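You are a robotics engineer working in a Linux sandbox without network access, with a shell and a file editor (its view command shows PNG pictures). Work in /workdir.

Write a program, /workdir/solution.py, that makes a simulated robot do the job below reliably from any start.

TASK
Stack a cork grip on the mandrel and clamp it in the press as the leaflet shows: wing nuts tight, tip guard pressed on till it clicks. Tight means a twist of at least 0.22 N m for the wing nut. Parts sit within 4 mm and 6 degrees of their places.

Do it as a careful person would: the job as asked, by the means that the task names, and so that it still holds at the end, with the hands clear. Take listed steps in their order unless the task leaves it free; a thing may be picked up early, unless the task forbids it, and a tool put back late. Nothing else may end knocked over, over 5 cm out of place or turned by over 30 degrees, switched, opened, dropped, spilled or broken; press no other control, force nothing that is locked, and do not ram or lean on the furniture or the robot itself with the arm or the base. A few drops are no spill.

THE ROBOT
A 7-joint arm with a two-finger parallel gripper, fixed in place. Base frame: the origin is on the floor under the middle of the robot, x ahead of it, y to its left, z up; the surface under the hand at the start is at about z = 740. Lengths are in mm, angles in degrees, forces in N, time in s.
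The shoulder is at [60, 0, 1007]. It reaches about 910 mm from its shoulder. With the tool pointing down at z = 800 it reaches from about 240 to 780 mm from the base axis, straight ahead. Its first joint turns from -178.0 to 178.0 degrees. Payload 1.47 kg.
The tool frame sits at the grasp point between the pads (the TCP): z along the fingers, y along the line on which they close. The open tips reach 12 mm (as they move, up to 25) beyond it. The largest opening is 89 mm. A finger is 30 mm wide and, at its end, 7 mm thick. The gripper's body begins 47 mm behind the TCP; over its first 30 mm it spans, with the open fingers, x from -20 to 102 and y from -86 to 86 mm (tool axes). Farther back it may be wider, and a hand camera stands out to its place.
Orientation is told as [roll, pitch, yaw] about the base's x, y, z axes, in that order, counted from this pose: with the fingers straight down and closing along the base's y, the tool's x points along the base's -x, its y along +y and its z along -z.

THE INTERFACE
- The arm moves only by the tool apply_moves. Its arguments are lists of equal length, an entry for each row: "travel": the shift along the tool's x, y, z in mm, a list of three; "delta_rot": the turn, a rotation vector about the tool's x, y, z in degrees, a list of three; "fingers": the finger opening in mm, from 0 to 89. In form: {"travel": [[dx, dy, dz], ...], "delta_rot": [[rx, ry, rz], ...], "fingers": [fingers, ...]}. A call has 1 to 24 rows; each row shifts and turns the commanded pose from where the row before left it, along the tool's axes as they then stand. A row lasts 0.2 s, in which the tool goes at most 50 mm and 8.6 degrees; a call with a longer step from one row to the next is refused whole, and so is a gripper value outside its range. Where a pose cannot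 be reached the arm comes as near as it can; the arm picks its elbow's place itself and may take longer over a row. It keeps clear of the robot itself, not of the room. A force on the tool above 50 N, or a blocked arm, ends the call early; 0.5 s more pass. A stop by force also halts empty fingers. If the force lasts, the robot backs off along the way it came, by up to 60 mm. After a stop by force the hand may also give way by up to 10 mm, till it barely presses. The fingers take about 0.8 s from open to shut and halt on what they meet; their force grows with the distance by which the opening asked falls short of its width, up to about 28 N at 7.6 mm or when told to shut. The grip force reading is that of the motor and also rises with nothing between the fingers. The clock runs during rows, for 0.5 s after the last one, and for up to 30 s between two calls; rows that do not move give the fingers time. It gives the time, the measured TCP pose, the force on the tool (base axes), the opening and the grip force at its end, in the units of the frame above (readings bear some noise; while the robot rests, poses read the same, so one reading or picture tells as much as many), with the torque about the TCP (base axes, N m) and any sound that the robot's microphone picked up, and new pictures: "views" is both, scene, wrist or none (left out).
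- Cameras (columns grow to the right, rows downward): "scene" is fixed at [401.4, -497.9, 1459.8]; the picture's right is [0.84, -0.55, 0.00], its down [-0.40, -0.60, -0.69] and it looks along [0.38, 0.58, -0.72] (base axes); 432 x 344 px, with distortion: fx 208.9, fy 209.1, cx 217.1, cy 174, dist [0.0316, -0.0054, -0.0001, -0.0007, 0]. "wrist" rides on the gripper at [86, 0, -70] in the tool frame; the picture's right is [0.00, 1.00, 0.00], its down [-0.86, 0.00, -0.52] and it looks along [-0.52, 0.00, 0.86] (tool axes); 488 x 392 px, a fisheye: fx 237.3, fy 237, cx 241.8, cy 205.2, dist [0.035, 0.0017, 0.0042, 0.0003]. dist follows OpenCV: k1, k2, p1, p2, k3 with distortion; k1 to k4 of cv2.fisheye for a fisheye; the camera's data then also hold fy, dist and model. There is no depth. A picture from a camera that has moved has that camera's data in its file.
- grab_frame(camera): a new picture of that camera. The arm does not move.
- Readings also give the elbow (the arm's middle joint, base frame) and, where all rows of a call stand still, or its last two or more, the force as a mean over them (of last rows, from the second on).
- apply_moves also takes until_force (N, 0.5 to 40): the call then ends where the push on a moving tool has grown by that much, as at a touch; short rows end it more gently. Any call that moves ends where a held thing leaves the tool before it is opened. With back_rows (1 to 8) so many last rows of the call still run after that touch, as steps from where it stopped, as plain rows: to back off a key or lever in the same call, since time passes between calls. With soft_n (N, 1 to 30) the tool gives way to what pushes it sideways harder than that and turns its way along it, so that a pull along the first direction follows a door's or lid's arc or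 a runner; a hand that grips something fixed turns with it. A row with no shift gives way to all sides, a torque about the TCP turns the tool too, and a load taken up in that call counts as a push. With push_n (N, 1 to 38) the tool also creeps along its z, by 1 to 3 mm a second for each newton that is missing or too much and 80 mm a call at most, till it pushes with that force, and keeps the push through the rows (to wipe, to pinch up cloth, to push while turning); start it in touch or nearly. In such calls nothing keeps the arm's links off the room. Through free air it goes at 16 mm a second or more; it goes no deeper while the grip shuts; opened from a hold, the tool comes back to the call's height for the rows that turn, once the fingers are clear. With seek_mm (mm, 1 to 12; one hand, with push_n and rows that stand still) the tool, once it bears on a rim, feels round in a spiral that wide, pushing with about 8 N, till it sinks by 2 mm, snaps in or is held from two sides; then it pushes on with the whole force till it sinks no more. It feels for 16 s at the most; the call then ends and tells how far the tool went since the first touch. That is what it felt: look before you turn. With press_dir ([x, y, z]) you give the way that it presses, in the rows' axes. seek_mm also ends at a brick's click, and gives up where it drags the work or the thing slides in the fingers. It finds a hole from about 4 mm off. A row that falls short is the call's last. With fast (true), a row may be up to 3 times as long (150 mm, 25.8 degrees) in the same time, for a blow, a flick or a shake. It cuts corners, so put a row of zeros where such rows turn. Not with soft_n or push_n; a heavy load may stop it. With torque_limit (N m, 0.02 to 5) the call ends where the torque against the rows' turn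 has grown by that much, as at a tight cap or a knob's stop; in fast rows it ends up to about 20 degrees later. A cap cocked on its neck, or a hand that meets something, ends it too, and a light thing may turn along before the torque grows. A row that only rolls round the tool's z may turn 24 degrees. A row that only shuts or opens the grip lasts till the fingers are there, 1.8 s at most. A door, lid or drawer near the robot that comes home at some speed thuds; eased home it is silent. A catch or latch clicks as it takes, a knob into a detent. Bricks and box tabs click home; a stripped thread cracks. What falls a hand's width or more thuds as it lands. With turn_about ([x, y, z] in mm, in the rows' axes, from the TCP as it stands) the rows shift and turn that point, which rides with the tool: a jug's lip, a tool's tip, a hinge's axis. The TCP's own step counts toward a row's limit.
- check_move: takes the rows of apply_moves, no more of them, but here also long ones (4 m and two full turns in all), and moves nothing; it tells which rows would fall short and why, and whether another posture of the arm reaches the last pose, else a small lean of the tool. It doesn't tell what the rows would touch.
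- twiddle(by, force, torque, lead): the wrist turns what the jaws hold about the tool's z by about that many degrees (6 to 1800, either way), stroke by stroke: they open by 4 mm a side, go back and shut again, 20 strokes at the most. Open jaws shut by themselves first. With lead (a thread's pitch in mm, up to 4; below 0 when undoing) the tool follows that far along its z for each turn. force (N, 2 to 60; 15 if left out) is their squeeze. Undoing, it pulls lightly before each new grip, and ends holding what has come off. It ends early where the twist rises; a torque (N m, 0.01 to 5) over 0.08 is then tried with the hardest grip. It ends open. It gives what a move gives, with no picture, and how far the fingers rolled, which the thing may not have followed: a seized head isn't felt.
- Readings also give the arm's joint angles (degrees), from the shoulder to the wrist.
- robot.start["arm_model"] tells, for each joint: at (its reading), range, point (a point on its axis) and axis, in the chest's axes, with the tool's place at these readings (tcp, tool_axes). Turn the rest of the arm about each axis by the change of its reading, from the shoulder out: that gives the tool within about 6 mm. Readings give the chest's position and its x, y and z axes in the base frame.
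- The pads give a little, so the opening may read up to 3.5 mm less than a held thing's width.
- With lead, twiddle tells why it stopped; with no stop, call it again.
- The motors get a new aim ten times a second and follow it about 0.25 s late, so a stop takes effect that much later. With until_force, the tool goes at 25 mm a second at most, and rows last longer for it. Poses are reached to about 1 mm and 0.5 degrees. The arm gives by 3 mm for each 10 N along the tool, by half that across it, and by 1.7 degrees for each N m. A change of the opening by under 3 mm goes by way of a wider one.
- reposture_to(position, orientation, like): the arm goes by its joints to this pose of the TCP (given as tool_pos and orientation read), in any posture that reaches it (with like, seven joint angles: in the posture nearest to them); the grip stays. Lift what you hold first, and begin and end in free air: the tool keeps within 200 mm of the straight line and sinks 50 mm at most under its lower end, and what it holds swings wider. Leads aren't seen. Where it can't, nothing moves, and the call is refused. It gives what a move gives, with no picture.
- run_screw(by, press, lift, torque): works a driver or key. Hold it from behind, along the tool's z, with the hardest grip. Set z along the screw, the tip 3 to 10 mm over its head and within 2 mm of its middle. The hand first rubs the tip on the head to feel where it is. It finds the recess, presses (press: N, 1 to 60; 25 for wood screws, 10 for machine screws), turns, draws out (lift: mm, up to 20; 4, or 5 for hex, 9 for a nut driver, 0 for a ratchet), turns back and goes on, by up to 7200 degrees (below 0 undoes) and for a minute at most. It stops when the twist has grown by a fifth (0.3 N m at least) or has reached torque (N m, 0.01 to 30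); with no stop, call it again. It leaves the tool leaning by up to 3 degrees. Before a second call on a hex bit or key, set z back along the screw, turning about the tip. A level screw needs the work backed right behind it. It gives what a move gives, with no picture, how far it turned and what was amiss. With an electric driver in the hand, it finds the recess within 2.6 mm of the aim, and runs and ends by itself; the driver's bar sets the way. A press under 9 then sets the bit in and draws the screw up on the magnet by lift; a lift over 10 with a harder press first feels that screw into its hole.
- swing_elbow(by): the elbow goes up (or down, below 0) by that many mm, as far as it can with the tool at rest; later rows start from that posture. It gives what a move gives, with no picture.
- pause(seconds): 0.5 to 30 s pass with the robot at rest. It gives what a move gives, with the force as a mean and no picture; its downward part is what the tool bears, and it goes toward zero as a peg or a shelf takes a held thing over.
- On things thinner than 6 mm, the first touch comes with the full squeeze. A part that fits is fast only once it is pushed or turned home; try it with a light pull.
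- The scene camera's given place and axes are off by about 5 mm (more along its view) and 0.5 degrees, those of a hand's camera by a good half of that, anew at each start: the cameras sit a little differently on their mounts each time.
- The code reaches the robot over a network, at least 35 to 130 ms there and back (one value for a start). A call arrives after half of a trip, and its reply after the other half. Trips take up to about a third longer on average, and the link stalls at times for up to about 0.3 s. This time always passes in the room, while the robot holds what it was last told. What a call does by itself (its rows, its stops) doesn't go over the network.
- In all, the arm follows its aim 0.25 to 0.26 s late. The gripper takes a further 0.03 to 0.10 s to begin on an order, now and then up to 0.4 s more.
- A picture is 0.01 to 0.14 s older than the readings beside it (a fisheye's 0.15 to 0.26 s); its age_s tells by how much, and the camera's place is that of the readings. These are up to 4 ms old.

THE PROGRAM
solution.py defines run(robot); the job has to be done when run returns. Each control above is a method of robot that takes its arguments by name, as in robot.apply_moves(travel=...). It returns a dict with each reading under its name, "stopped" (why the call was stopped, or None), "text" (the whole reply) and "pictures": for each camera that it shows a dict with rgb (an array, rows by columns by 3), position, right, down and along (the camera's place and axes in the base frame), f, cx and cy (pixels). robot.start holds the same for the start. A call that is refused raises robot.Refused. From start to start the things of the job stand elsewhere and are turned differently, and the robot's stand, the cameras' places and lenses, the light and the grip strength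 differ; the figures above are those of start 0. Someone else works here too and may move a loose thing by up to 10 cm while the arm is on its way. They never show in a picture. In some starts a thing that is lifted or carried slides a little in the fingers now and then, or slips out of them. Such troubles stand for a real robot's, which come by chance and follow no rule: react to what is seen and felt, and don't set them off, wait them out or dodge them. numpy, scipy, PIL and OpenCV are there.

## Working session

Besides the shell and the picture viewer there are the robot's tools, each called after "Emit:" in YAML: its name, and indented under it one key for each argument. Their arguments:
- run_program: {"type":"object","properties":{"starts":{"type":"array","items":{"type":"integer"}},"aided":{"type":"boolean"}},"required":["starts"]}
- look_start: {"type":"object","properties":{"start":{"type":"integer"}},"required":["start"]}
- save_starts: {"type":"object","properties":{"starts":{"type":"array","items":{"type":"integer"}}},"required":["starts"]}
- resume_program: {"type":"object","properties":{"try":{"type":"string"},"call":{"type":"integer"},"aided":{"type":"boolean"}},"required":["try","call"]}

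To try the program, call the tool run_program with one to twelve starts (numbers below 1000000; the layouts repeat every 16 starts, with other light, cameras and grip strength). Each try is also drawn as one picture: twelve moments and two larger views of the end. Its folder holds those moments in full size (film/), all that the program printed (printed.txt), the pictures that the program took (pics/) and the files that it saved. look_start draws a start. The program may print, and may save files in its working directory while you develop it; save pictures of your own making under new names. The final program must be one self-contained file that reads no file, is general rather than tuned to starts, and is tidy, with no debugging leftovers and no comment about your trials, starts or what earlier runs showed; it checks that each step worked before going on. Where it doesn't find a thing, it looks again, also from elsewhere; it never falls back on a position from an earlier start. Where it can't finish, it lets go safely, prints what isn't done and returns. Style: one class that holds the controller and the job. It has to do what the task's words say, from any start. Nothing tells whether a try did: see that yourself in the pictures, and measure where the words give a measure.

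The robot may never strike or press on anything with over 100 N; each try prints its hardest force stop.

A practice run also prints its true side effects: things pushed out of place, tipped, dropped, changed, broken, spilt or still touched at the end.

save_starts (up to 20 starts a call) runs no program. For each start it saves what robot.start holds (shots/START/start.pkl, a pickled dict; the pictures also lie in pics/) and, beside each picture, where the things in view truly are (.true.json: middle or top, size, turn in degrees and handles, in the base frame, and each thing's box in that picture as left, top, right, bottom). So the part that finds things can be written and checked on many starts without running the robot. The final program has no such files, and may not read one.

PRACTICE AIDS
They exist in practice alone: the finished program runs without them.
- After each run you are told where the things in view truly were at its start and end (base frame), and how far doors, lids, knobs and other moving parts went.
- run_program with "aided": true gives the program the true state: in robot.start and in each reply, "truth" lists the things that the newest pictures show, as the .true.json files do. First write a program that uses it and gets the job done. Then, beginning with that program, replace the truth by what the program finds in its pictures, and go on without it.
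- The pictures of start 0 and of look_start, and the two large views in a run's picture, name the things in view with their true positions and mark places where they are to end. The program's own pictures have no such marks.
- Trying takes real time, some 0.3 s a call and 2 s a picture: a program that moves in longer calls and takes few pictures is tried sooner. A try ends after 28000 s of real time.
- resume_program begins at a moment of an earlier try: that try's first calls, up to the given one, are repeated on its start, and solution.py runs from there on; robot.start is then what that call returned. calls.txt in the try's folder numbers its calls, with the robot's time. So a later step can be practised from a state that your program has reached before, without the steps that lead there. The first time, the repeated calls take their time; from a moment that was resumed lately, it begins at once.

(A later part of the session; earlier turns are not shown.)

```bash
cd /workdir; cat build.sh; wc -l src/*; cat src/a_head.py; cat src/d_job.py
```

```text
#!/bin/bash
cd /workdir; cat src/a_head.py src/b_vision.py src/c_plan.py src/d_job.py > solution.py
[ "$1" = final ] || cat src/e_debug.py >> solution.py
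python3 -m py_compile solution.py && wc -l solution.py; rm -rf __pycache__
  106 src/a_head.py
  328 src/b_vision.py
  145 src/c_plan.py
  487 src/d_job.py
   43 src/e_debug.py
 1109 total
"""Stack a cork grip on its mandrel, clamp it in the press and cap the tip.

Lengths are in mm, angles in degrees. A hand pose is [x, y, z, heading, tilt, roll]:
the camera side of the hand faces the heading, and a positive tilt swings the
fingertips towards it. A part's pose is the middle of its foot and a rotation.
"""
from types import SimpleNamespace as Record

import cv2
import numpy as np
from scipy import ndimage
from scipy.optimize import least_squares
from scipy.spatial.transform import Rotation

# The parts, and the order of the rings on the leaflet from the bottom up.
TABLE = 740.0
STACK = ["black", "red", "plain", "plain", "long", "green", "long", "plain", "red", "black"]
ORDER = ["mandrel", *STACK, "bar", "nut", "nut", "guard"]
HEIGHT = dict(black=12.7, red=12.7, green=12.7, plain=12.7, long=25.4, bar=15.0, nut=20.0, guard=18.0)
WIDTH = dict.fromkeys(STACK, 31.5) | dict(bar=40.0, nut=16.0, guard=16.0, mandrel=6.0)
BASE_TOP = TABLE + 25.0
POST_TOP = TABLE + 201.5
POST_SPACING = 60.0
HOLDER_HEIGHT = 30.0
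MANDREL_LENGTH = 212.0
MANDREL_TOP = TABLE + 215.0
HUB_HEIGHT = 10.0
PITCH = 1.25
TIGHT = 0.34  # N m, with a margin over the 0.22 asked

# Log colours against the mat: lightness, red over green, green over blue.
COLOUR = dict(black=(-0.5, 0.2, 0.21), red=(-0.2, 1.03, 0.32), green=(-0.12, -0.35, 0.63),
              plain=(0.5, 0.27, 0.48))

# The robot.
SHOULDER = np.array([60.0, 0.0, 1007.0])
UPPER_ARM, FOREARM = 297.6, 351.2
CAMERA_AT = np.array([86.15, 0.0, -69.65])
CAMERA_AXES = Rotation.from_euler("xyz", [0.06, 31.13, -89.97], degrees=True).as_matrix()
TRAVEL_Z = TABLE + 270.0
LOOK_HEIGHT = 70.0

# The overhead map of the bench.
CELL = 2.0
GRID = np.dstack(np.meshgrid(np.arange(190, 1010, CELL), np.arange(-660, 660, CELL), indexing="ij"))
UP = np.array([0.0, 0.0, 1.0])


# ---------------------------------------------------------------- geometry

def norm(v):
    return np.linalg.norm(v, axis=-1)


def wrap(angle, period=360.0):
    return (angle + period / 2) % period - period / 2


def turn(vector):
    return Rotation.from_rotvec(vector, degrees=True).as_matrix()


def level(angle):
    """The level unit vector at this angle."""
    angle = np.radians(angle)
    return np.stack([np.cos(angle), np.sin(angle), 0 * angle], -1)


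def bearing(v):
    return np.degrees(np.arctan2(v[..., 1], v[..., 0]))


def hand_axes(pose):
    angles = np.asarray(pose, float)[..., 3:] * [1, -1, 1]
    return Rotation.from_euler("ZYX", angles, degrees=True).as_matrix() * [1, -1, -1]


def hand_angles(axes, heading):
    """Heading, tilt and roll of these tool axes, the heading counted near the given one."""
    angles = Rotation.from_matrix(axes * [1, -1, -1]).as_euler("ZYX", degrees=True) * [1, -1, 1]
    angles[0] = heading + wrap(angles[0] - heading)
    return angles


def fingertip(gap):
    """How far the fingertips stand beyond the TCP at this opening."""
    return np.sqrt(55 ** 2 - (gap / 2 - 8.2) ** 2) - 30


def hand_boxes(gap):
    """The hand as boxes in tool axes (low and high corner): four of the body, then the fingers."""
    half, tip = gap / 2, fingertip(gap)
    boxes = [[(-31, -51, -160), (31, 51, -47)], [(-55, -17, -122), (-30, 17, -82)],
             [(72, -22, -100), (105, 22, -65)], [(30, -16, -150), (90, 16, -90)]]
    for x, inner, outer, back, front in [(15, half, half + 7.5, tip - 14, tip),
                                         (15, half, half + 15, tip - 42, tip - 14),
                                         (16, half + 5, half + 27, tip - 55, tip - 33),
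                                         (16, half + 12, min(86, half + 46), -75, tip - 50)]:
        boxes += [[(-x, inner, back), (x, outer, front)], [(-x, -outer, back), (x, -inner, front)]]
    return np.array(boxes, float)


def lattice(low, high, counts):
    sides = [np.linspace(*side) for side in zip(low, high, counts)]
    return np.stack(np.meshgrid(*sides, indexing="ij"), -1).reshape(-1, len(sides))


# ---------------------------------------------------------------- the job

class CorkGripJob:
    """Drives the arm through the leaflet's steps. A step that goes wrong raises RuntimeError and is tried again."""

    def __init__(self, robot):
        self.robot = robot
        self.opening = 89.0
        self.mount = None
        self.held = None
        self.heard = ""
        self.fixed, self.parts, self.others = {}, [], np.empty((0, 3))
        self.placed = 0
        self.tip = None
        self.nuts = []
        self.read(robot.start)
        self.aim = self.pose

    # ---- moving

    def read(self, reply):
        self.reply = reply
        axes = Rotation.from_euler("xyz", reply["orientation"], degrees=True).as_matrix() * [-1, 1, -1]
        position = np.array(reply["tool_pos"], float)
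        self.pose = np.r_[position, hand_angles(axes, bearing(position) - reply["joint angles"][6])]
        self.heard += str(reply.get("heard", ""))

    def send(self, rows, goal, trust=0.3, views="none", **limits):
        """Run rows of (shift, turn) towards the goal; True if a limit ended them early.

        `trust` is how far the measured pose corrects the idea of where the arm was sent.
        """
        for first in range(0, len(rows), 24):
            part = np.array(rows[first:first + 24], float)
            self.read(self.robot.apply_moves(travel=part[:, :3].tolist(), delta_rot=part[:, 3:].tolist(),
                                             fingers=[float(self.opening)] * len(part),
                                             views=views if first + 24 >= len(rows) else "none", **limits))
            short = any("out of reach" in key for key in self.reply)
            if short or self.reply["stopped"]:
                trust = 1
                break
        self.aim = goal + trust * (self.pose - goal)
        if self.held and self.reply["finger_gap"] < 0.6 * self.held.width:
            kind, self.held = self.held.kind, None
            raise RuntimeError(f"the {kind} left the fingers")
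        if short and norm((self.pose - goal)[:3]) > 3:
            raise RuntimeError("a pose was out of reach")
        if self.reply["stopped"] and not limits:
            raise RuntimeError(f"a move was {self.reply['stopped']}")
        return bool(self.reply["stopped"])

    def move(self, *poses, step=45.0, rest=0, **options):
        """Go through these poses in straight lines."""
        path = [self.aim]
        for pose in poses:
            change = pose - path[-1]
            count = int(np.ceil(max(norm(change[:3]) / step, norm(change[3:]) / 7.5, 1)))
            path += list(np.linspace(path[-1], pose, count + 1)[1:])
        path = np.array(path + [path[-1]] * rest)
        axes = Rotation.from_matrix(hand_axes(path))
        rows = np.hstack([axes[:-1].inv().apply(np.diff(path[:, :3], axis=0)),
                          (axes[:-1].inv() * axes[1:]).as_rotvec(degrees=True)])
        far = norm(path[:, :3] - path[0, :3]).max() > 100
        return self.send(rows.round(4), path[-1], trust=0.8 if far else 0.3, **options)

    def spin(self, angle, step=22.5, advance=0.0, **limits):
        """Roll the upright hand clockwise, sinking by `advance`."""
        count = int(np.ceil(abs(angle) / step))
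        rows = [[0, 0, advance / count, 0, 0, angle / count]] * count
        return self.send(rows, self.aim - [0, 0, advance, angle, 0, 0], **limits)

    def fingers(self, opening):
        self.opening = opening
        self.send([np.zeros(6)], self.aim, trust=0)
        return self.reply["finger_gap"]

    def travel(self, *poses, opening=None, **options):
        """Rise clear of the press, then go through these poses."""
        if self.aim[2] < TRAVEL_Z - 25:
            self.move(*([lifted(self.aim, 60)] if self.aim[2] < TABLE + 80 else []), aloft(self.aim))
        if opening is not None:
            self.opening = opening
        self.move(*poses, **options)

    def look(self, *poses, **options):
        self.move(*(poses or [self.aim]), rest=2, views="wrist", **options)
        return make_view(self.reply, np.zeros(6) if self.mount is None else self.mount)

    # ---- finding things

    def survey(self):
        """Look over the whole mat and list what lies on it."""
        poses = [np.r_[radius * level(angle)[:2], TABLE + 290, angle, tilt, 0] for radius, angle, tilt in
                 ((430, 0, 15), (430, -38, 15), (690, -28, 24), (720, 0, 26), (690, 28, 24), (430, 38, 15))]
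        poses += [np.array([x, y, TABLE + 260, heading, tilt, 0.0]) for x, y, heading, tilt in
                  ((560, 130, 100, 10), (600, 0, 0, 0), (560, -130, -100, 10))]
        self.travel(poses[0], opening=89)
        views = [self.look(pose) for pose in poses]
        if self.mount is None:
            holes, heights = holes_of(read_map(views, {})[0])
            if len(holes) < 4:
                raise RuntimeError("too few parts are in sight")
            self.mount, _ = calibrate(views, holes, heights)
        parts, self.others = read_map(views, self.fixed)
        for part in parts:
            if part.kind not in self.fixed:
                sharpen(part, views)
        self.fixed = {part.kind: part for part in parts if part.kind in ("press", "holder")}
        self.parts = [part for part in parts if part.kind not in self.fixed]
        if len(self.fixed) < 2:
            raise RuntimeError("the press or the mandrel's holder is not in sight")

    def obstacles(self, but=None):
        things = [part for part in self.parts if part is not but] + [self.fixed["holder"]]
        if not self.placed:
            things.append(Record(kind="mandrel", place=self.fixed["holder"].place, axes=np.eye(3)))
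        return np.vstack([self.others, assembly(self.fixed["press"], self.placed), *map(surface, things)])

    def on_press(self, height, along=0.0):
        """The point at this height over the press's middle, or that far along towards a post."""
        press = self.fixed["press"]
        return np.r_[(press.place + along * press.axes[:, 0])[:2], height]

    def press_heading(self):
        """The heading square to the press that points away from the robot."""
        return wrap(bearing(self.fixed["press"].axes[:, 1]), 180)

    def stack_top(self):
        return BASE_TOP + sum(HEIGHT[kind] for kind in ORDER[:self.placed] if kind in STACK or kind == "bar")

    def look_at_press(self, swing=0.0):
        heading = self.press_heading() + swing
        pose = np.r_[self.on_press(TRAVEL_Z + 10) - 20 * level(heading), heading, 0, 0]
        if self.aim[2] < TRAVEL_Z - 25:
            return self.look(aloft(self.aim), pose)
        return self.look(pose)

    # ---- handling parts

    def pick(self, kind):
        """Take up the easiest part of this kind, level and squarely between the fingers."""
        for _ in range(2):
            grasps = [plan_grasp(part, self.obstacles(but=part)) for part in self.parts if part.kind == kind]
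            if not any(grasps):
                raise RuntimeError(f"no {kind} part is {'within reach' if grasps else 'in sight'}")
            grasp = min(filter(None, grasps), key=lambda grasp: grasp.cost)
            self.take(grasp)
            if not grasp.pose[5]:
                return
            self.put_down()
        raise RuntimeError(f"the {kind} cannot be gripped squarely")

    def take(self, grasp):
        part = grasp.part
        self.travel(aloft(grasp.pose), opening=grasp.opening)
        view = self.look(lifted(grasp.pose, LOOK_HEIGHT))
        yaw = bearing(part.axes[:, 0])
        part.place, part.axes, strength = fit([view], part.kind, part.place, part.axes,
                                              [4, 4, 0, 0, 0, dict(nut=15, bar=3).get(part.kind, 0)])
        if strength < 0.55:
            raise RuntimeError(f"the {part.kind} part is no longer where it was")
        pose = grasp_pose(part, grasp.pose[3:] + [wrap(bearing(part.axes[:, 0]) - yaw), 0, 0], grasp.width)
        self.move(lifted(pose, 28))
        if self.move(pose, step=5, until_force=6) and self.pose[2] > pose[2] + 2.5:
            raise RuntimeError(f"the fingers met something over the {part.kind} part")
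        if norm((self.pose - pose)[:3]) > 1.2:
            self.move(pose)
        gap = self.fingers(0)
        if not -3.5 < gap - grasp.width < 3:
            self.fingers(grasp.opening)
            raise RuntimeError(f"the fingers closed to {gap:.0f} mm at the {part.kind} part")
        self.parts = [other for other in self.parts if other is not part]
        self.hold(part.kind, part.place, grasp.width, wrap(bearing(part.axes[:, 0]) - self.pose[3], 180))
        self.move(lifted(pose, LOOK_HEIGHT), aloft(pose))

    def hold(self, kind, foot, width, yaw=0.0):
        """Note how the upright part with its foot here lies in the closed fingers."""
        tool = hand_axes(self.pose)
        offset = (foot - self.pose[:3]) @ tool
        if abs(self.pose[5]) < 2:
            offset[1] = 0
        self.held = Record(kind=kind, width=width, offset=offset, lean=self.pose[4:] * [1, abs(self.pose[5]) >= 2],
                           yaw=yaw if kind == "nut" else 0.0)

    def carrying(self, foot, heading):
        """The hand pose that holds the part upright with its foot here."""
        pose = np.r_[foot, heading, self.held.lean]
        pose[:3] -= hand_axes(pose) @ self.held.offset
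        return pose

    def foot(self):
        return self.pose[:3] + hand_axes(self.pose) @ self.held.offset

    def check_hold(self, pose):
        """Go to this pose and see whether the part has slid in the fingers."""
        view, held = self.look(pose), self.held
        axes = turn((self.pose[3] + held.yaw) * UP)
        span = [12, 2.5, 0, 0, 0, 0] if held.kind == "mandrel" else [8, 0.5, 8, 0, 10, 0]
        frame = axes if held.kind == "mandrel" else view.tool
        place, turned, strength = fit([view], held.kind, self.foot(), axes, span, frame, held=True)
        slide = (place - self.foot()) @ view.tool
        pitch = Rotation.from_matrix(turned @ axes.T).as_rotvec(degrees=True) @ view.tool[:, 1]
        if norm(slide) > 3 and held.kind != "mandrel":
            held.offset = held.offset + slide
            held.lean = held.lean - [pitch, 0]

    def free_spot(self, kind):
        """A place in easy reach with room all round, as near the hand as may be."""
        points = self.obstacles()[::3, :2]
        spots = lattice((330, -400), (560, 400), (12, 41))
        spots = spots[(norm(spots) > 390) & (norm(spots) < 600)]
        room = np.array([norm(points - spot).min() for spot in spots]) - (70 if kind == "bar" else 0)
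        return np.r_[spots[np.argmax(np.minimum(room, 75) - 0.02 * norm(spots - self.pose[:2]))], TABLE]

    def put_down(self):
        """Stand the held part on a free place of the mat."""
        spot = self.free_spot(self.held.kind)
        pose = self.carrying(spot, bearing(spot))
        self.travel(aloft(pose), lifted(pose, 22))
        self.move(lifted(pose, -6), step=3, until_force=4)
        part = Record(kind=self.held.kind, place=np.r_[self.foot()[:2], TABLE],
                      axes=turn((self.pose[3] + self.held.yaw) * UP))
        self.release()
        self.parts.append(part)

    def release(self, spare=11):
        width, self.held = self.held.width, None
        self.fingers(width + spare)

    def feel_in(self, mouth, heading, sink, tries=7, force=3.0):
        """Lower the held part at `mouth` until its foot is `sink` below it, always at the likeliest untried spot."""
        spots = lattice((-5, -5), (5, 5), (41, 41))
        belief = np.exp(-norm(spots) ** 2 / 1.6) + 0.05 * np.exp(-norm(spots) ** 2 / 14)
        hover, lift = mouth[2] + 7, []
        for _ in range(tries):
            chance = ndimage.gaussian_filter(belief.reshape(41, 41), 3)
            aim = mouth[:2] + spots[chance.argmax()]
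            self.move(*lift, self.carrying(np.r_[aim, hover], heading))
            self.move(self.carrying(np.r_[aim, mouth[2] - sink - 3], heading), step=1.5, until_force=force)
            foot = self.foot()
            if foot[2] < mouth[2] - sink:
                return True
            belief *= 1 - 0.9 * np.exp(-norm(mouth[:2] + spots - foot[:2]) ** 4)
            hover, lift = foot[2] + 3.5, [lifted(self.aim, 3.5)]
        self.move(lifted(self.aim, 12))
        return False

    # ---- the steps

    def fetch_awkward_parts(self):
        """Bring forward the parts that the growing stack would bar the arm from."""
        for part in list(self.parts):
            last = max(index for index, kind in enumerate(ORDER) if kind == part.kind)
            later = plan_grasp(part, np.vstack([self.others, surface(self.fixed["holder"]),
                                                assembly(self.fixed["press"], last)]))
            if not later or later.cost > 30:
                now = plan_grasp(part, self.obstacles(but=part))
                if now and (not later or later.cost > now.cost + 30):
                    self.take(now)
                    self.put_down()

    def stand_mandrel(self):
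        holder = self.fixed["holder"].place
        pose = np.r_[holder[:2], MANDREL_TOP - 10, bearing(holder), 20, 0]
        pose[:3] -= 8 * hand_axes(pose)[:, 2]
        self.travel(lifted(pose, 60), opening=40)
        view = self.look()
        holder = fit([view], "holder", holder, self.fixed["holder"].axes, [2, 2, 0, 0, 0, 1])[0]
        if self.move(pose, step=5, until_force=5):
            raise RuntimeError("the fingers met the mandrel's top")
        self.move(pose)
        if abs(self.fingers(0) - WIDTH["mandrel"]) > 2.5:
            self.fingers(40)
            raise RuntimeError("the mandrel is not in its holder")
        self.hold("mandrel", holder + 5 * UP, WIDTH["mandrel"])
        self.move(lifted(pose, 30), step=8)
        heading, out = pose[3], level(self.press_heading())
        side = np.sign((holder - self.on_press(TABLE)) @ out)
        self.move(lifted(pose, 50), self.carrying(self.on_press(TABLE + 55) + 50 * side * out, heading),
                  self.carrying(self.on_press(TABLE + 55), heading), step=30)
        for _ in range(3):
            self.check_hold(self.carrying(self.on_press(BASE_TOP + 10, 18), heading))
            if self.feel_in(self.on_press(BASE_TOP), heading, 8, force=2.0):
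                self.move(lifted(self.aim, -18), step=1.5, until_force=5)
                self.release(34)
                return
        raise RuntimeError("the mandrel does not go into the base")

    def mandrel_stands(self):
        self.tip, _, strength = fit([self.look_at_press()], "tip", self.on_press(MANDREL_TOP), np.eye(3), [6, 6, 0, 0, 0, 0])
        return strength > 0.5

    def thread_on_tip(self, heading, sink):
        """Bring the held part over the mandrel and feel it on."""
        self.travel(aloft(self.carrying(self.tip, heading)))
        for _ in range(3):
            self.check_hold(self.carrying(self.tip + 22 * UP, heading))
            if self.feel_in(self.tip, heading, sink):
                return
        raise RuntimeError(f"the {self.held.kind} part does not go on the mandrel")

    def add_ring(self):
        self.pick(ORDER[self.placed])
        heading = self.press_heading()
        self.thread_on_tip(heading, 8)
        self.move(self.carrying(self.on_press(max(self.stack_top() + 1, MANDREL_TOP - 46)), heading), step=5, until_force=5)
        self.release()

    def ring_sits(self):
        kind = ORDER[self.placed]
        view = self.look_at_press()
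        self.tip = fit([view], "tip", self.on_press(MANDREL_TOP), np.eye(3), [6, 6, 0, 0, 0, 0])[0]
        place, _, strength = fit([view], kind, self.on_press(self.stack_top()), np.eye(3), [2, 2, 3, 0, 0, 0])
        return self.went_on

    def add_bar(self):
        self.pick("bar")
        heading = self.press_heading() + 90 * (1 if self.pose[3] > self.press_heading() else -1)
        self.thread_on_tip(heading, 5)
        for twist in (0, 1.2, -1.2):
            if self.feel_in(self.on_press(POST_TOP), heading + twist, 6, tries=3, force=4.0):
                self.move(self.carrying(self.on_press(self.stack_top() - 5), heading + twist), step=3, until_force=5)
                self.release()
                return
        raise RuntimeError("the bar does not go over the posts")

    def bar_sits(self):
        place, _, strength = fit([self.look_at_press()], "bar", self.on_press(self.stack_top()), self.fixed["press"].axes, [2, 2, 4, 0, 0, 1])
        return self.went_on

    def next_post(self):
        return POST_SPACING * (1 - 2 * len(self.nuts))

    def add_nut(self):
        self.pick("nut")
        heading, post = self.press_heading(), self.on_press(POST_TOP, self.next_post())
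        self.travel(aloft(self.carrying(post, heading)))
        self.check_hold(self.carrying(post + 25 * UP, heading))
        self.move(self.carrying(post + 6 * UP, heading))
        self.move(self.carrying(post - 8 * UP, heading), step=1, until_force=4)
        self.move(lifted(self.aim, 4), step=1, until_force=4)
        self.move(self.carrying(post - 8 * UP, heading), step=1, until_force=4)
        self.nut_yaw = heading + self.held.yaw
        self.release(30 if self.held.width < 20 else 8)

    def nut_sits(self):
        place = self.on_press(POST_TOP - 1.8, self.next_post())
        _, axes, strength = fit([self.look_at_press()], "nut", place, turn(self.nut_yaw * UP), [1.5, 1.5, 2, 0, 0, 40])
        if self.went_on:
            self.nuts.append(Record(place=place, yaw=bearing(axes[:, 0])))
        return self.went_on

    def over_nut(self, nut, heading):
        return np.r_[nut.place + 35.3 * UP, heading, 0, 0]

    def grip_wings(self, nut, arrive=False):
        """Shut the fingers on the nut's wings with the wrist wound back; returns how far it can turn from there."""
        end = bearing(nut.place) - 85
        heading = end + 15 + (nut.yaw - end - 15) % 180
        pose = self.over_nut(nut, heading)
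        if arrive:
            self.opening = 46
            self.move(np.r_[self.aim[:2], max(self.aim[2], pose[2] + 25), self.aim[3:]], lifted(pose, 25), pose)
        else:
            self.fingers(46)
            self.spin(self.aim[3] - heading)
        if norm((self.pose - pose)[:3]) > 1 or norm((self.pose - pose)[3:]) > 1:
            self.move(pose)
        if not 1.5 < self.fingers(0) < 6:
            raise RuntimeError("the fingers did not close on a nut's wings")
        return heading - end

    def wind(self, nut, angle, step, limit):
        """Turn the gripped nut; True if the twist rose by `limit` on the way."""
        before = self.pose[3]
        stopped = self.spin(angle, step, angle * PITCH / 360, torque_limit=limit)
        turned = before - self.pose[3]
        nut.yaw = self.pose[3]
        nut.place = nut.place - UP * turned * PITCH / 360
        return stopped

    def run_down(self, nut, height):
        """Spin a nut down its post to this height, or until it stiffens."""
        arrive = True
        while nut.place[2] > height + 0.05:
            room = self.grip_wings(nut, arrive)
            arrive = False
            if self.wind(nut, min(room, (nut.place[2] - height) * 360 / PITCH), 22.5, 0.25) and self.twist() > 0.15:
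                break

    def twist(self):
        """The twist on the gripped nut; a high reading is taken three times."""
        readings = [self.reply["torque"][2]]
        while len(readings) < 3 and readings[0] > 0.15:
            self.fingers(0)
            readings.append(self.reply["torque"][2])
        return np.median(readings)

    def tighten(self, nut):
        """Turn a nut until it holds the twist for tight; returns how far it went."""
        start, room, twist, stride = nut.place[2], self.grip_wings(nut, arrive=True), 0.0, 2.0
        while twist < TIGHT:
            if start - nut.place[2] > 5 * PITCH:
                raise RuntimeError("a nut turns without getting tight")
            if room < 5:
                room, stride = self.grip_wings(nut), 2.0
            before = self.pose[3]
            stopped = self.wind(nut, min(room, stride), 2.0 if stride < 20 else 9.0, 0.2)
            room -= before - self.pose[3]
            twist = self.twist() if self.reply["torque"][2] > TIGHT else self.reply["torque"][2]
            stride = 5.0 if stopped or twist > 0.2 else 12.0 if twist > 0.1 else min(6 * stride, 90.0)
        self.fingers(46)
        return (start - nut.place[2]) * 360 / PITCH

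    def clamp(self):
        """Run both nuts down to the bar, then tighten them in turn until neither gives any more."""
        for nut, gap in zip(self.nuts, (1.4, 0.0)):
            self.run_down(nut, self.stack_top() + gap)
            self.fingers(46)
        for count in range(8):
            if self.tighten(self.nuts[1 - count % 2]) < 10 and count > 0:
                return
        raise RuntimeError("the nuts do not stay tight")

    def add_guard(self):
        self.pick("guard")
        heading = self.press_heading()
        self.heard = ""
        self.thread_on_tip(heading, 5)
        self.move(self.carrying(self.tip - 19 * UP, heading), step=1, until_force=15)
        self.release(16)

    def guard_sits(self):
        fit([self.look_at_press()], "guard", self.tip - 12 * UP, np.eye(3), [2, 2, 6, 0, 0, 0])
        return "snap" in self.heard

    # ---- the whole job

    def attempt(self, name, action, check=None):
        """Do a step until it has worked, looking over the mat anew after each failure."""
        for count in range(6):
            try:
                if count:
                    self.survey()
                self.went_on = False
                action()
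                self.went_on = True
                if not check or check():
                    return
                print(f"{name}: it is not seen in its place")
            except RuntimeError as trouble:
                print(f"{name}: {trouble}")
                self.let_go()
        raise RuntimeError(f"{name} failed")

    def let_go(self):
        if self.held:
            self.put_down()
        self.fingers(max(self.opening, 40))
        self.travel(aloft(self.aim))

    def get_ready(self):
        self.read(self.robot.reposture_to(position=[450.0, 0.0, TABLE + 360], orientation=[0.0, 0.0, 180.0],
                                          like=[0, -10, 0, 100, 0, 90, 0]))
        self.aim = self.pose

    def run(self):
        steps = dict(mandrel=(self.stand_mandrel, self.mandrel_stands), bar=(self.add_bar, self.bar_sits),
                     nut=(self.add_nut, self.nut_sits), guard=(self.add_guard, self.guard_sits))
        try:
            self.get_ready()
            self.attempt("finding the parts", self.survey)
            self.attempt("fetching parts", self.fetch_awkward_parts)
            for kind in ORDER:
                if kind == "guard":
                    self.attempt("tightening", self.clamp)
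                self.attempt(kind, *steps.get(kind, (self.add_ring, self.ring_sits)))
                self.placed += 1
            print("Done: the grip is stacked and clamped, and the tip guard is on.")
        except (RuntimeError, self.robot.Refused) as trouble:
            print(f"Stopped ({trouble}). Not done: {', '.join(ORDER[self.placed:])}.")
        self.travel(np.array([450, 0, TABLE + 340, 0, 0, 0.0]), opening=89)


def run(robot):
    CorkGripJob(robot).run()
```

```bash
cd /workdir; cat src/b_vision.py
```

```text
# ---------------------------------------------------------------- camera

def make_view(reply, mount):
    """The wrist picture of a reply, with the tool's pose and the pixels that the hand leaves free."""
    data = reply["pictures"]["wrist"]
    rgb = data["rgb"].astype(np.float32)
    view = Record(rgb=rgb, log=np.log(cv2.GaussianBlur(rgb, (0, 0), 0.6) + 8),
                  focal=np.array([data["f"], data["fy"]]), centre=np.array([data["cx"], data["cy"]]),
                  lens=np.array(data["dist"]), tcp=np.array(reply["tool_pos"], float),
                  tool=np.array([data["right"], data["down"], data["along"]]).T @ CAMERA_AXES)
    set_mount(view, mount)
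    rows, columns = np.indices(rgb.shape[:2])
    hidden = ((rows >= 335) | (np.hypot(columns - data["cx"], rows - data["cy"]) > 255)).astype(np.uint8)
    hidden[0] = hidden[:, 0] = hidden[:, -1] = 1
    for low, high in hand_boxes(reply["finger_gap"])[4:]:
        corners = project(view, view.tcp + lattice(low, high, (5, 5, 5)) @ view.tool.T)
        cv2.fillConvexPoly(hidden, cv2.convexHull(corners.astype(np.int32)), 1)
    view.free = 1 - cv2.dilate(hidden, np.ones((5, 5), np.uint8))
    return view


def set_mount(view, mount):
    """Place the camera, given how it is shifted and turned on its mount."""
    view.eye = view.tcp + view.tool @ (CAMERA_AT + mount[:3])
    view.axes = turn(mount[3:6]) @ CAMERA_AXES @ view.tool.T


def project(view, points):
    local = (points - view.eye) @ view.axes.T
    radius = np.maximum(np.hypot(local[..., 0], local[..., 1]), 1e-9)
    angle = np.arctan2(radius, local[..., 2])
    bent = angle * (1 + angle ** 2 * np.polyval(view.lens[::-1], angle ** 2))
    return local[..., :2] * (bent / radius)[..., None] * view.focal + view.centre


def sample(image, pixels, mode=cv2.INTER_LINEAR):
    table = pixels.reshape(-1, pixels.shape[-2], 2).astype(np.float32)
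    values = cv2.remap(image, table, None, mode, borderMode=cv2.BORDER_REPLICATE)
    return values.reshape(pixels.shape[:-1] + image.shape[2:])


def in_sight(view, points):
    return sample(view.free, project(view, points), cv2.INTER_NEAREST) > 0


def dark_spot(view, point, radius, search):
    """The pixel of a hole of this radius within `search` pixels of where the point shows, or None."""
    size = radius * view.focal[0] / norm(point - view.eye)
    corner = np.round(project(view, point)).astype(int) - 24
    if not in_sight(view, point + 14 * level(np.arange(0, 360, 45))).all():
        return None
    pixels = corner + np.indices((49, 49)).T
    patch = sample(view.rgb, pixels)[..., :2].max(-1)
    soft = cv2.GaussianBlur(patch, (0, 0), 0.4 * size)
    around = [ndimage.shift(soft, step[:2], order=1, mode="nearest")
              for step in (1.6 * size + 1) * level(np.arange(0, 360, 45))]
    depth = np.where(norm(pixels - corner - 24) <= search, np.min(around, 0) - soft, 0)
    spot = pixels.reshape(-1, 2)[depth.argmax()].astype(float)
    for _ in range(4):
        away = norm(pixels - spot)
        rim, floor = np.median(patch[(away > size + 1.5) & (away < size + 3)]), patch[away < size + 0.5].min()
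        if floor > 0.7 * rim or depth.max() < 0.15 * rim:
            return None
        weight = np.clip((rim - patch) / (rim - floor) - 0.25, 0, 0.5) * (away < size + 2)
        spot = np.tensordot(weight, pixels, 2) / weight.sum()
    return spot


def calibrate(views, holes, heights):
    """Find the camera's offset on its mount from holes seen in several views.

    `heights` holds the heights at which each hole may lie. Returns the offset and the holes' places.
    """
    mount, points = np.zeros(6), np.array(holes, float)
    for search, height_error in ((11, 8.0), (4, 4.0), (2.5, 0.15)):
        seen = [[(k, dark_spot(view, point, 3.5, search)) for k, point in enumerate(points)
                 if view.eye[2] - point[2] > 0.72 * norm(view.eye - point)] for view in views]
        seen = [[(k, spot) for k, spot in spots if spot is not None] for spots in seen]
        prior = np.array(holes, float)
        if height_error < 8:
            prior[:, 2] = [min(options, key=lambda h: abs(h - z)) for options, z in zip(heights, points[:, 2])]

        def misfit(x):
            trial = x[6:].reshape(-1, 3)
            errors = [x[:3] / 30, x[3:6] / 3, ((trial - prior) * 0.2 / [8, 8, height_error]).ravel()]
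            for view, spots in zip(views, seen):
                set_mount(view, x[:6])
                pixels = project(view, trial)
                errors += [pixels[k] - spot for k, spot in spots]
            return np.concatenate(errors)

        best = least_squares(misfit, np.r_[mount, points.ravel()], loss="soft_l1", f_scale=0.3, max_nfev=30).x
        best = least_squares(misfit, best, loss="cauchy", f_scale=0.3, max_nfev=15).x
        misfit(best)
        mount, points = best[:6], best[6:].reshape(-1, 3)
    return mount, points


# ---------------------------------------------------------------- edge models
# An outline is an array of edge points, each followed by the edge's direction there.

def arc(radius, z, count, middle=0.0, half=180.0, at=(0, 0)):
    angles = middle + half * ((2 * np.arange(count) + 1) / count - 1)
    return np.hstack([radius * level(angles) + [*at, z], level(angles + 90)])


def line(start, end, count):
    start, way = np.array(start, float), np.subtract(end, start)
    return np.hstack([start + way * (np.arange(count)[:, None] + 0.5) / count, np.tile(way / norm(way), (count, 1))])


def flanks(eye, radius, low, high, count, at=(0, 0)):
    """The two lines along which an upright cylinder stands out, and the half angle between them."""
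    eye = eye - [*at, 0]
    half = np.degrees(np.arccos(min(1, radius / np.hypot(*eye[:2]))))
    feet = radius * level(bearing(eye) + np.array([-half, half])) + [*at, 0]
    return np.vstack([line(foot + low * UP, foot + high * UP, count) for foot in feet]), half


def block(eye, half_x, half_y, height, spacing):
    """The top edges of a block and the bottom edges that face the eye."""
    corners = np.array([[1, 1, 0], [-1, 1, 0], [-1, -1, 0], [1, -1, 0]]) * [half_x, half_y, 0]
    edges = []
    for a, b in zip(corners, np.roll(corners, -1, 0)):
        count = int(norm(a - b) / spacing)
        edges.append(line(a + height * UP, b + height * UP, count))
        if (eye - a) @ (a + b) > 0:
            edges.append(line(a, b, count // 2))
    return np.vstack(edges)


def outline(kind, eye):
    """The edges of a part that show from this eye, in the part's own axes."""
    facing = bearing(eye)
    if kind in STACK:
        near, far = (HEIGHT[kind], 0) if eye[2] > 0 else (0, HEIGHT[kind])
        sides, half = flanks(eye, 15.5, near, far, 1 + int(HEIGHT[kind] / norm(eye) * np.hypot(*eye[:2]) / 2))
        edges = [arc(15.5, near, 48), arc(3.3, near, 20)]
        if half > 40:
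            edges += [sides, arc(15.5, far, 20, facing, half)]
    elif kind == "bar":
        edges = [block(eye, 82, 20, 15, 5), arc(3.65, 15, 20)]
        edges += [arc(4.65, 15, 20, at=(x, 0)) for x in (-POST_SPACING, POST_SPACING)]
    elif kind == "nut":
        edges = [arc(8, HUB_HEIGHT, 14, middle, 68) for middle in (90, -90)] + [arc(4.3, HUB_HEIGHT, 16)]
        for x in (-13, 13):
            rim = arc(6.5, 0, 10, 90 - 2 * x, 65, (x, 13.5))[:, [0, 2, 1, 3, 5, 4]]
            edges += [rim + [0, y, 0, 0, 0, 0] for y in (-1.65, 1.65)]
    elif kind == "guard":
        sides, half = flanks(eye, 7.8, 3, 14, 5)
        edges = [arc(6.6, 18, 16, facing + 180, 70), arc(6.6, 18, 6, facing, 60), sides,
                 arc(7, 0, 14, facing, 70)] if half > 70 else [arc(7.9, 14, 40)]
    elif kind == "press":
        edges = [block(eye, 85, 35, 25, 6), arc(3.3, 25, 24)]
        for x in (-POST_SPACING, POST_SPACING):
            edges += [arc(3.3, POST_TOP - TABLE, 16, at=(x, 0)), flanks(eye, 4, 90, 198, 14, (x, 0))[0]]
    elif kind == "holder":
        edges = [block(eye, 20, 20, HOLDER_HEIGHT, 3)] + [line((x, -20, 4), (x, 20, 4), 5) for x in (-40, 40)]
    elif kind == "tip":
        edges = [arc(1.8, 0, 12), flanks(eye, 3, -24, -3, 14)[0], arc(3, -3.5, 6, facing, 70),
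                 arc(3, -9.5, 6, facing, 70)]
    else:
        edges = [flanks(eye, 3, 0, 120, 24)[0], arc(2.7, 0, 16, facing, 80)]
    return np.vstack(edges)


def fit(views, kind, place, axes, span, frame=np.eye(3), held=False):
    """Lay a part's edges on the pictures' edges.

    The search covers `span` (three shifts, three turns) either way along the frame's axes.
    Returns the place, the axes and the mean strength of the edges.
    """
    span, parts = np.array(span, float), []
    for view in views:
        edges = outline(kind, (view.eye - place) @ axes)
        if not held:
            edges = edges[in_sight(view, place + edges[:, :3] @ axes.T)]
        if len(edges):
            points = place + edges[:, :3] @ axes.T
            along = project(view, points + 0.1 * edges[:, 3:] @ axes.T) - project(view, points)
            shade = view.log.mean(-1, keepdims=True)
            parts.append((view, 2 * view.log - 1.4 * shade, edges[:, :3],
                          along[:, ::-1] * [-1, 1] / (norm(along)[:, None] + 1e-9)))
    if not parts:
        return place, axes, 0.0

    def strength(trials, step):
        turned = turn(trials[:, 3:] @ frame.T) @ axes
        steps = []
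        for view, image, points, across in parts:
            pixels = project(view, points @ turned.transpose(0, 2, 1) + (place + trials[:, :3] @ frame.T)[:, None])
            steps.append(norm(sample(image, pixels + step * across, cv2.INTER_CUBIC)
                              - sample(image, pixels - step * across, cv2.INTER_CUBIC)))
        return np.sqrt(np.hstack(steps) + 0.02).mean(1)

    random = np.random.default_rng(0)
    trials = random.uniform(-1, 1, (900, 6)) * span
    for stage in range(8):
        scores = strength(trials, 1.6 if stage < 2 else 0.9)
        best = trials[np.argsort(-scores)[:20]]
        spread = 1.3 * np.cov(best.T) + np.diag((0.005 * span) ** 2)
        fresh = random.multivariate_normal(best[:8].mean(0), spread, 160)
        trials = np.vstack([best, np.clip(fresh, -1.2 * span, 1.2 * span)])
    x = best[:8].mean(0)
    return place + frame @ x[:3], turn(frame @ x[3:]) @ axes, float(scores.max())


# ---------------------------------------------------------------- the overhead map

def overhead(view):
    """One view laid on the map: log colour against the mat, how unlike the mat it is, and what it covers."""
    points = np.dstack([GRID, np.full(GRID.shape[:2], TABLE + 10)])
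    covered = in_sight(view, points) & (view.eye[2] - points[..., 2] > 0.6 * norm(points - view.eye))
    colour = sample(view.log, project(view, points))
    colour -= np.median(colour[covered & (abs(GRID - [580, 0]) < [300, 500]).all(-1)], axis=0)
    light = colour.mean(-1)
    hue = norm(colour - light[..., None])
    mat = (covered & (hue < 0.12)).astype(np.float32)
    shade, weight = (cv2.blur(cv2.blur(layer, (25, 25)), (25, 25)) for layer in (light * mat, mat))
    light -= shade / (weight + 1e-3)
    tones = np.dstack([light, colour[..., 0] - colour[..., 1], colour[..., 1] - colour[..., 2]])
    return tones, np.maximum(hue / 0.2, abs(light) / 0.3), covered


def merge(views):
    """The colours and the occupied cells on which most of the views agree."""
    tones, odd, covered = map(np.array, zip(*map(overhead, views)))
    count = covered.sum(0)
    odd = np.take_along_axis(np.sort(np.where(covered, odd, 99), 0), ((count - 1).clip(0) // 3)[None], 0)[0]
    tones = np.sort(np.where(covered[..., None], tones, 99), 0)
    middle = [np.take_along_axis(tones, k.clip(0)[None, ..., None], 0)[0] for k in ((count - 1) // 2, count // 2)]
    return np.mean(middle, 0), (odd > 1) & (count > 0)


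def footprint(centre, yaw, half_x, half_y, cells=GRID):
    local = (cells - centre[:2]) @ turn(yaw * UP)[:2, :2]
    return (abs(local) <= [half_x, half_y]).all(-1)


def find_block(kind, mask, half_x, half_y):
    """The rectangle of this size that best fills the mask while standing free, or None."""
    reach = CELL * np.ceil((np.hypot(half_x, half_y) + 12) / CELL)
    cells = np.dstack(np.meshgrid(*[np.arange(-reach, reach + 1, CELL)] * 2, indexing="ij"))
    best, found = 0.62, None
    for yaw in range(0, 180, 4):
        inside = footprint(np.zeros(2), yaw, half_x, half_y, cells)
        margin = footprint(np.zeros(2), yaw, half_x + 12, half_y + 12, cells) & ~inside
        score = cv2.filter2D(mask.astype(np.float32), -1, inside / inside.sum() - margin / margin.sum())
        if score.max() > best:
            best = score.max()
            found = Record(kind=kind, place=np.r_[GRID.reshape(-1, 2)[score.argmax()], TABLE], axes=turn(yaw * UP))
    return found


def find_discs(mask, radius):
    """The middles of the blobs at least this thick, thickest first; they are cleared from the mask."""
    found = []
    while True:
        depth = CELL * cv2.distanceTransform(mask.astype(np.uint8), cv2.DIST_L2, 5)
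        peak = cv2.GaussianBlur(depth, (0, 0), 1.0).argmax()
        if depth.flat[peak] < radius:
            return found
        found.append(GRID.reshape(-1, 2)[peak])
        mask &= norm(GRID - found[-1]) > (21 if radius > 10 else 25)


def ring_colour(tone):
    return min(COLOUR, key=lambda name: norm((tone - COLOUR[name]) * [0.6, 1, 1]))


def read_map(views, fixed):
    """The parts on the mat, roughly placed, and points on everything else that stands there.

    The press and the holder are looked for only if they are not yet among the `fixed` things.
    """
    tones, occupied = merge(views)
    labels, _ = ndimage.label(occupied)
    foreign = (np.bincount(labels.ravel())[labels] * CELL ** 2 > 30000) | (norm(GRID - SHOULDER[:2]) > 890)
    foreign = occupied & (foreign | (abs(GRID[..., 1]) > 630))
    gaps, _ = ndimage.label(~occupied)
    mask = (occupied | (np.bincount(gaps.ravel())[gaps] * CELL ** 2 < 120)) & ~foreign
    parts = []
    for kind, half_x, half_y, tint in (("press", 115, 36, tones[..., 1] < 0.45), ("bar", 83, 21, tones[..., 1] > 0.35),
                                       ("holder", 40, 22, tones[..., 1] < 0.5)):
        part = fixed.get(kind) or find_block(kind, mask & tint, half_x, half_y)
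        if part:
            parts.append(part)
            mask &= ~footprint(part.place, bearing(part.axes[:, 0]), half_x + 5, half_y + 4)
    for centre in find_discs(mask, 11.5):
        kind = ring_colour(np.median(tones[norm(GRID - centre) < 10], axis=0))
        parts.append(Record(kind=kind, place=np.r_[centre, TABLE], axes=np.eye(3)))
    small = mask.copy()
    for centre in find_discs(mask, 4.5):
        _, red, yellow = np.median(tones[occupied & (norm(GRID - centre) < 7)], axis=0)
        for _ in range(3):
            cells = GRID[small & (norm(GRID - centre) < 23)]
            centre = cells.mean(0)
        if yellow > 0.28:
            parts.append(Record(kind="guard" if red > 0.82 * yellow else "nut", place=np.r_[centre, TABLE],
                                axes=turn(bearing(np.linalg.eigh(np.cov(cells.T))[1][:, 1]) * UP)))
    # The leaflet leans back from its front edge; the other things are smaller.
    foreign = ndimage.binary_opening(foreign & (GRID[..., 0] > 400), iterations=2)
    rise = np.minimum(np.cumsum(foreign, 0) * CELL * 1.9, 275)
    return parts, np.dstack([GRID, TABLE + rise])[::4, ::4][foreign[::4, ::4]]


def holes_of(parts):
    """The holes in these parts' top faces, and the heights at which each may lie."""
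    holes, heights = [], []
    for part in parts:
        tops = dict(plain=(12.7, 25.4), red=(12.7,), green=(12.7,), bar=(15.0,), press=(25.0,)).get(part.kind)
        for x in (-POST_SPACING, 0, POST_SPACING) if part.kind == "bar" else (0,) if tops else ():
            holes.append(part.place + part.axes @ [x, 0, np.mean(tops)])
            heights.append(TABLE + np.array(tops))
    return holes, heights


def sharpen(part, views):
    """Fit a part of the map to the views that show it best; this also tells plain rings from long ones."""
    views = [view for view in views if in_sight(view, part.place + 18 * level(np.arange(0, 360, 60))).all()]
    views = sorted(views, key=lambda view: norm((view.eye - part.place)[:2]))[:6 if part.kind == "press" else 3]
    spin = dict(nut=20, bar=4, press=3, holder=6).get(part.kind, 0)
    fits = {kind: fit(views, kind, part.place, part.axes, [7, 7, 0, 0, 0, spin])
            for kind in (("plain", "long") if part.kind == "plain" else (part.kind,))}
    part.kind = max(fits, key=lambda kind: fits[kind][2])
    part.place, part.axes, _ = fits[part.kind]
```

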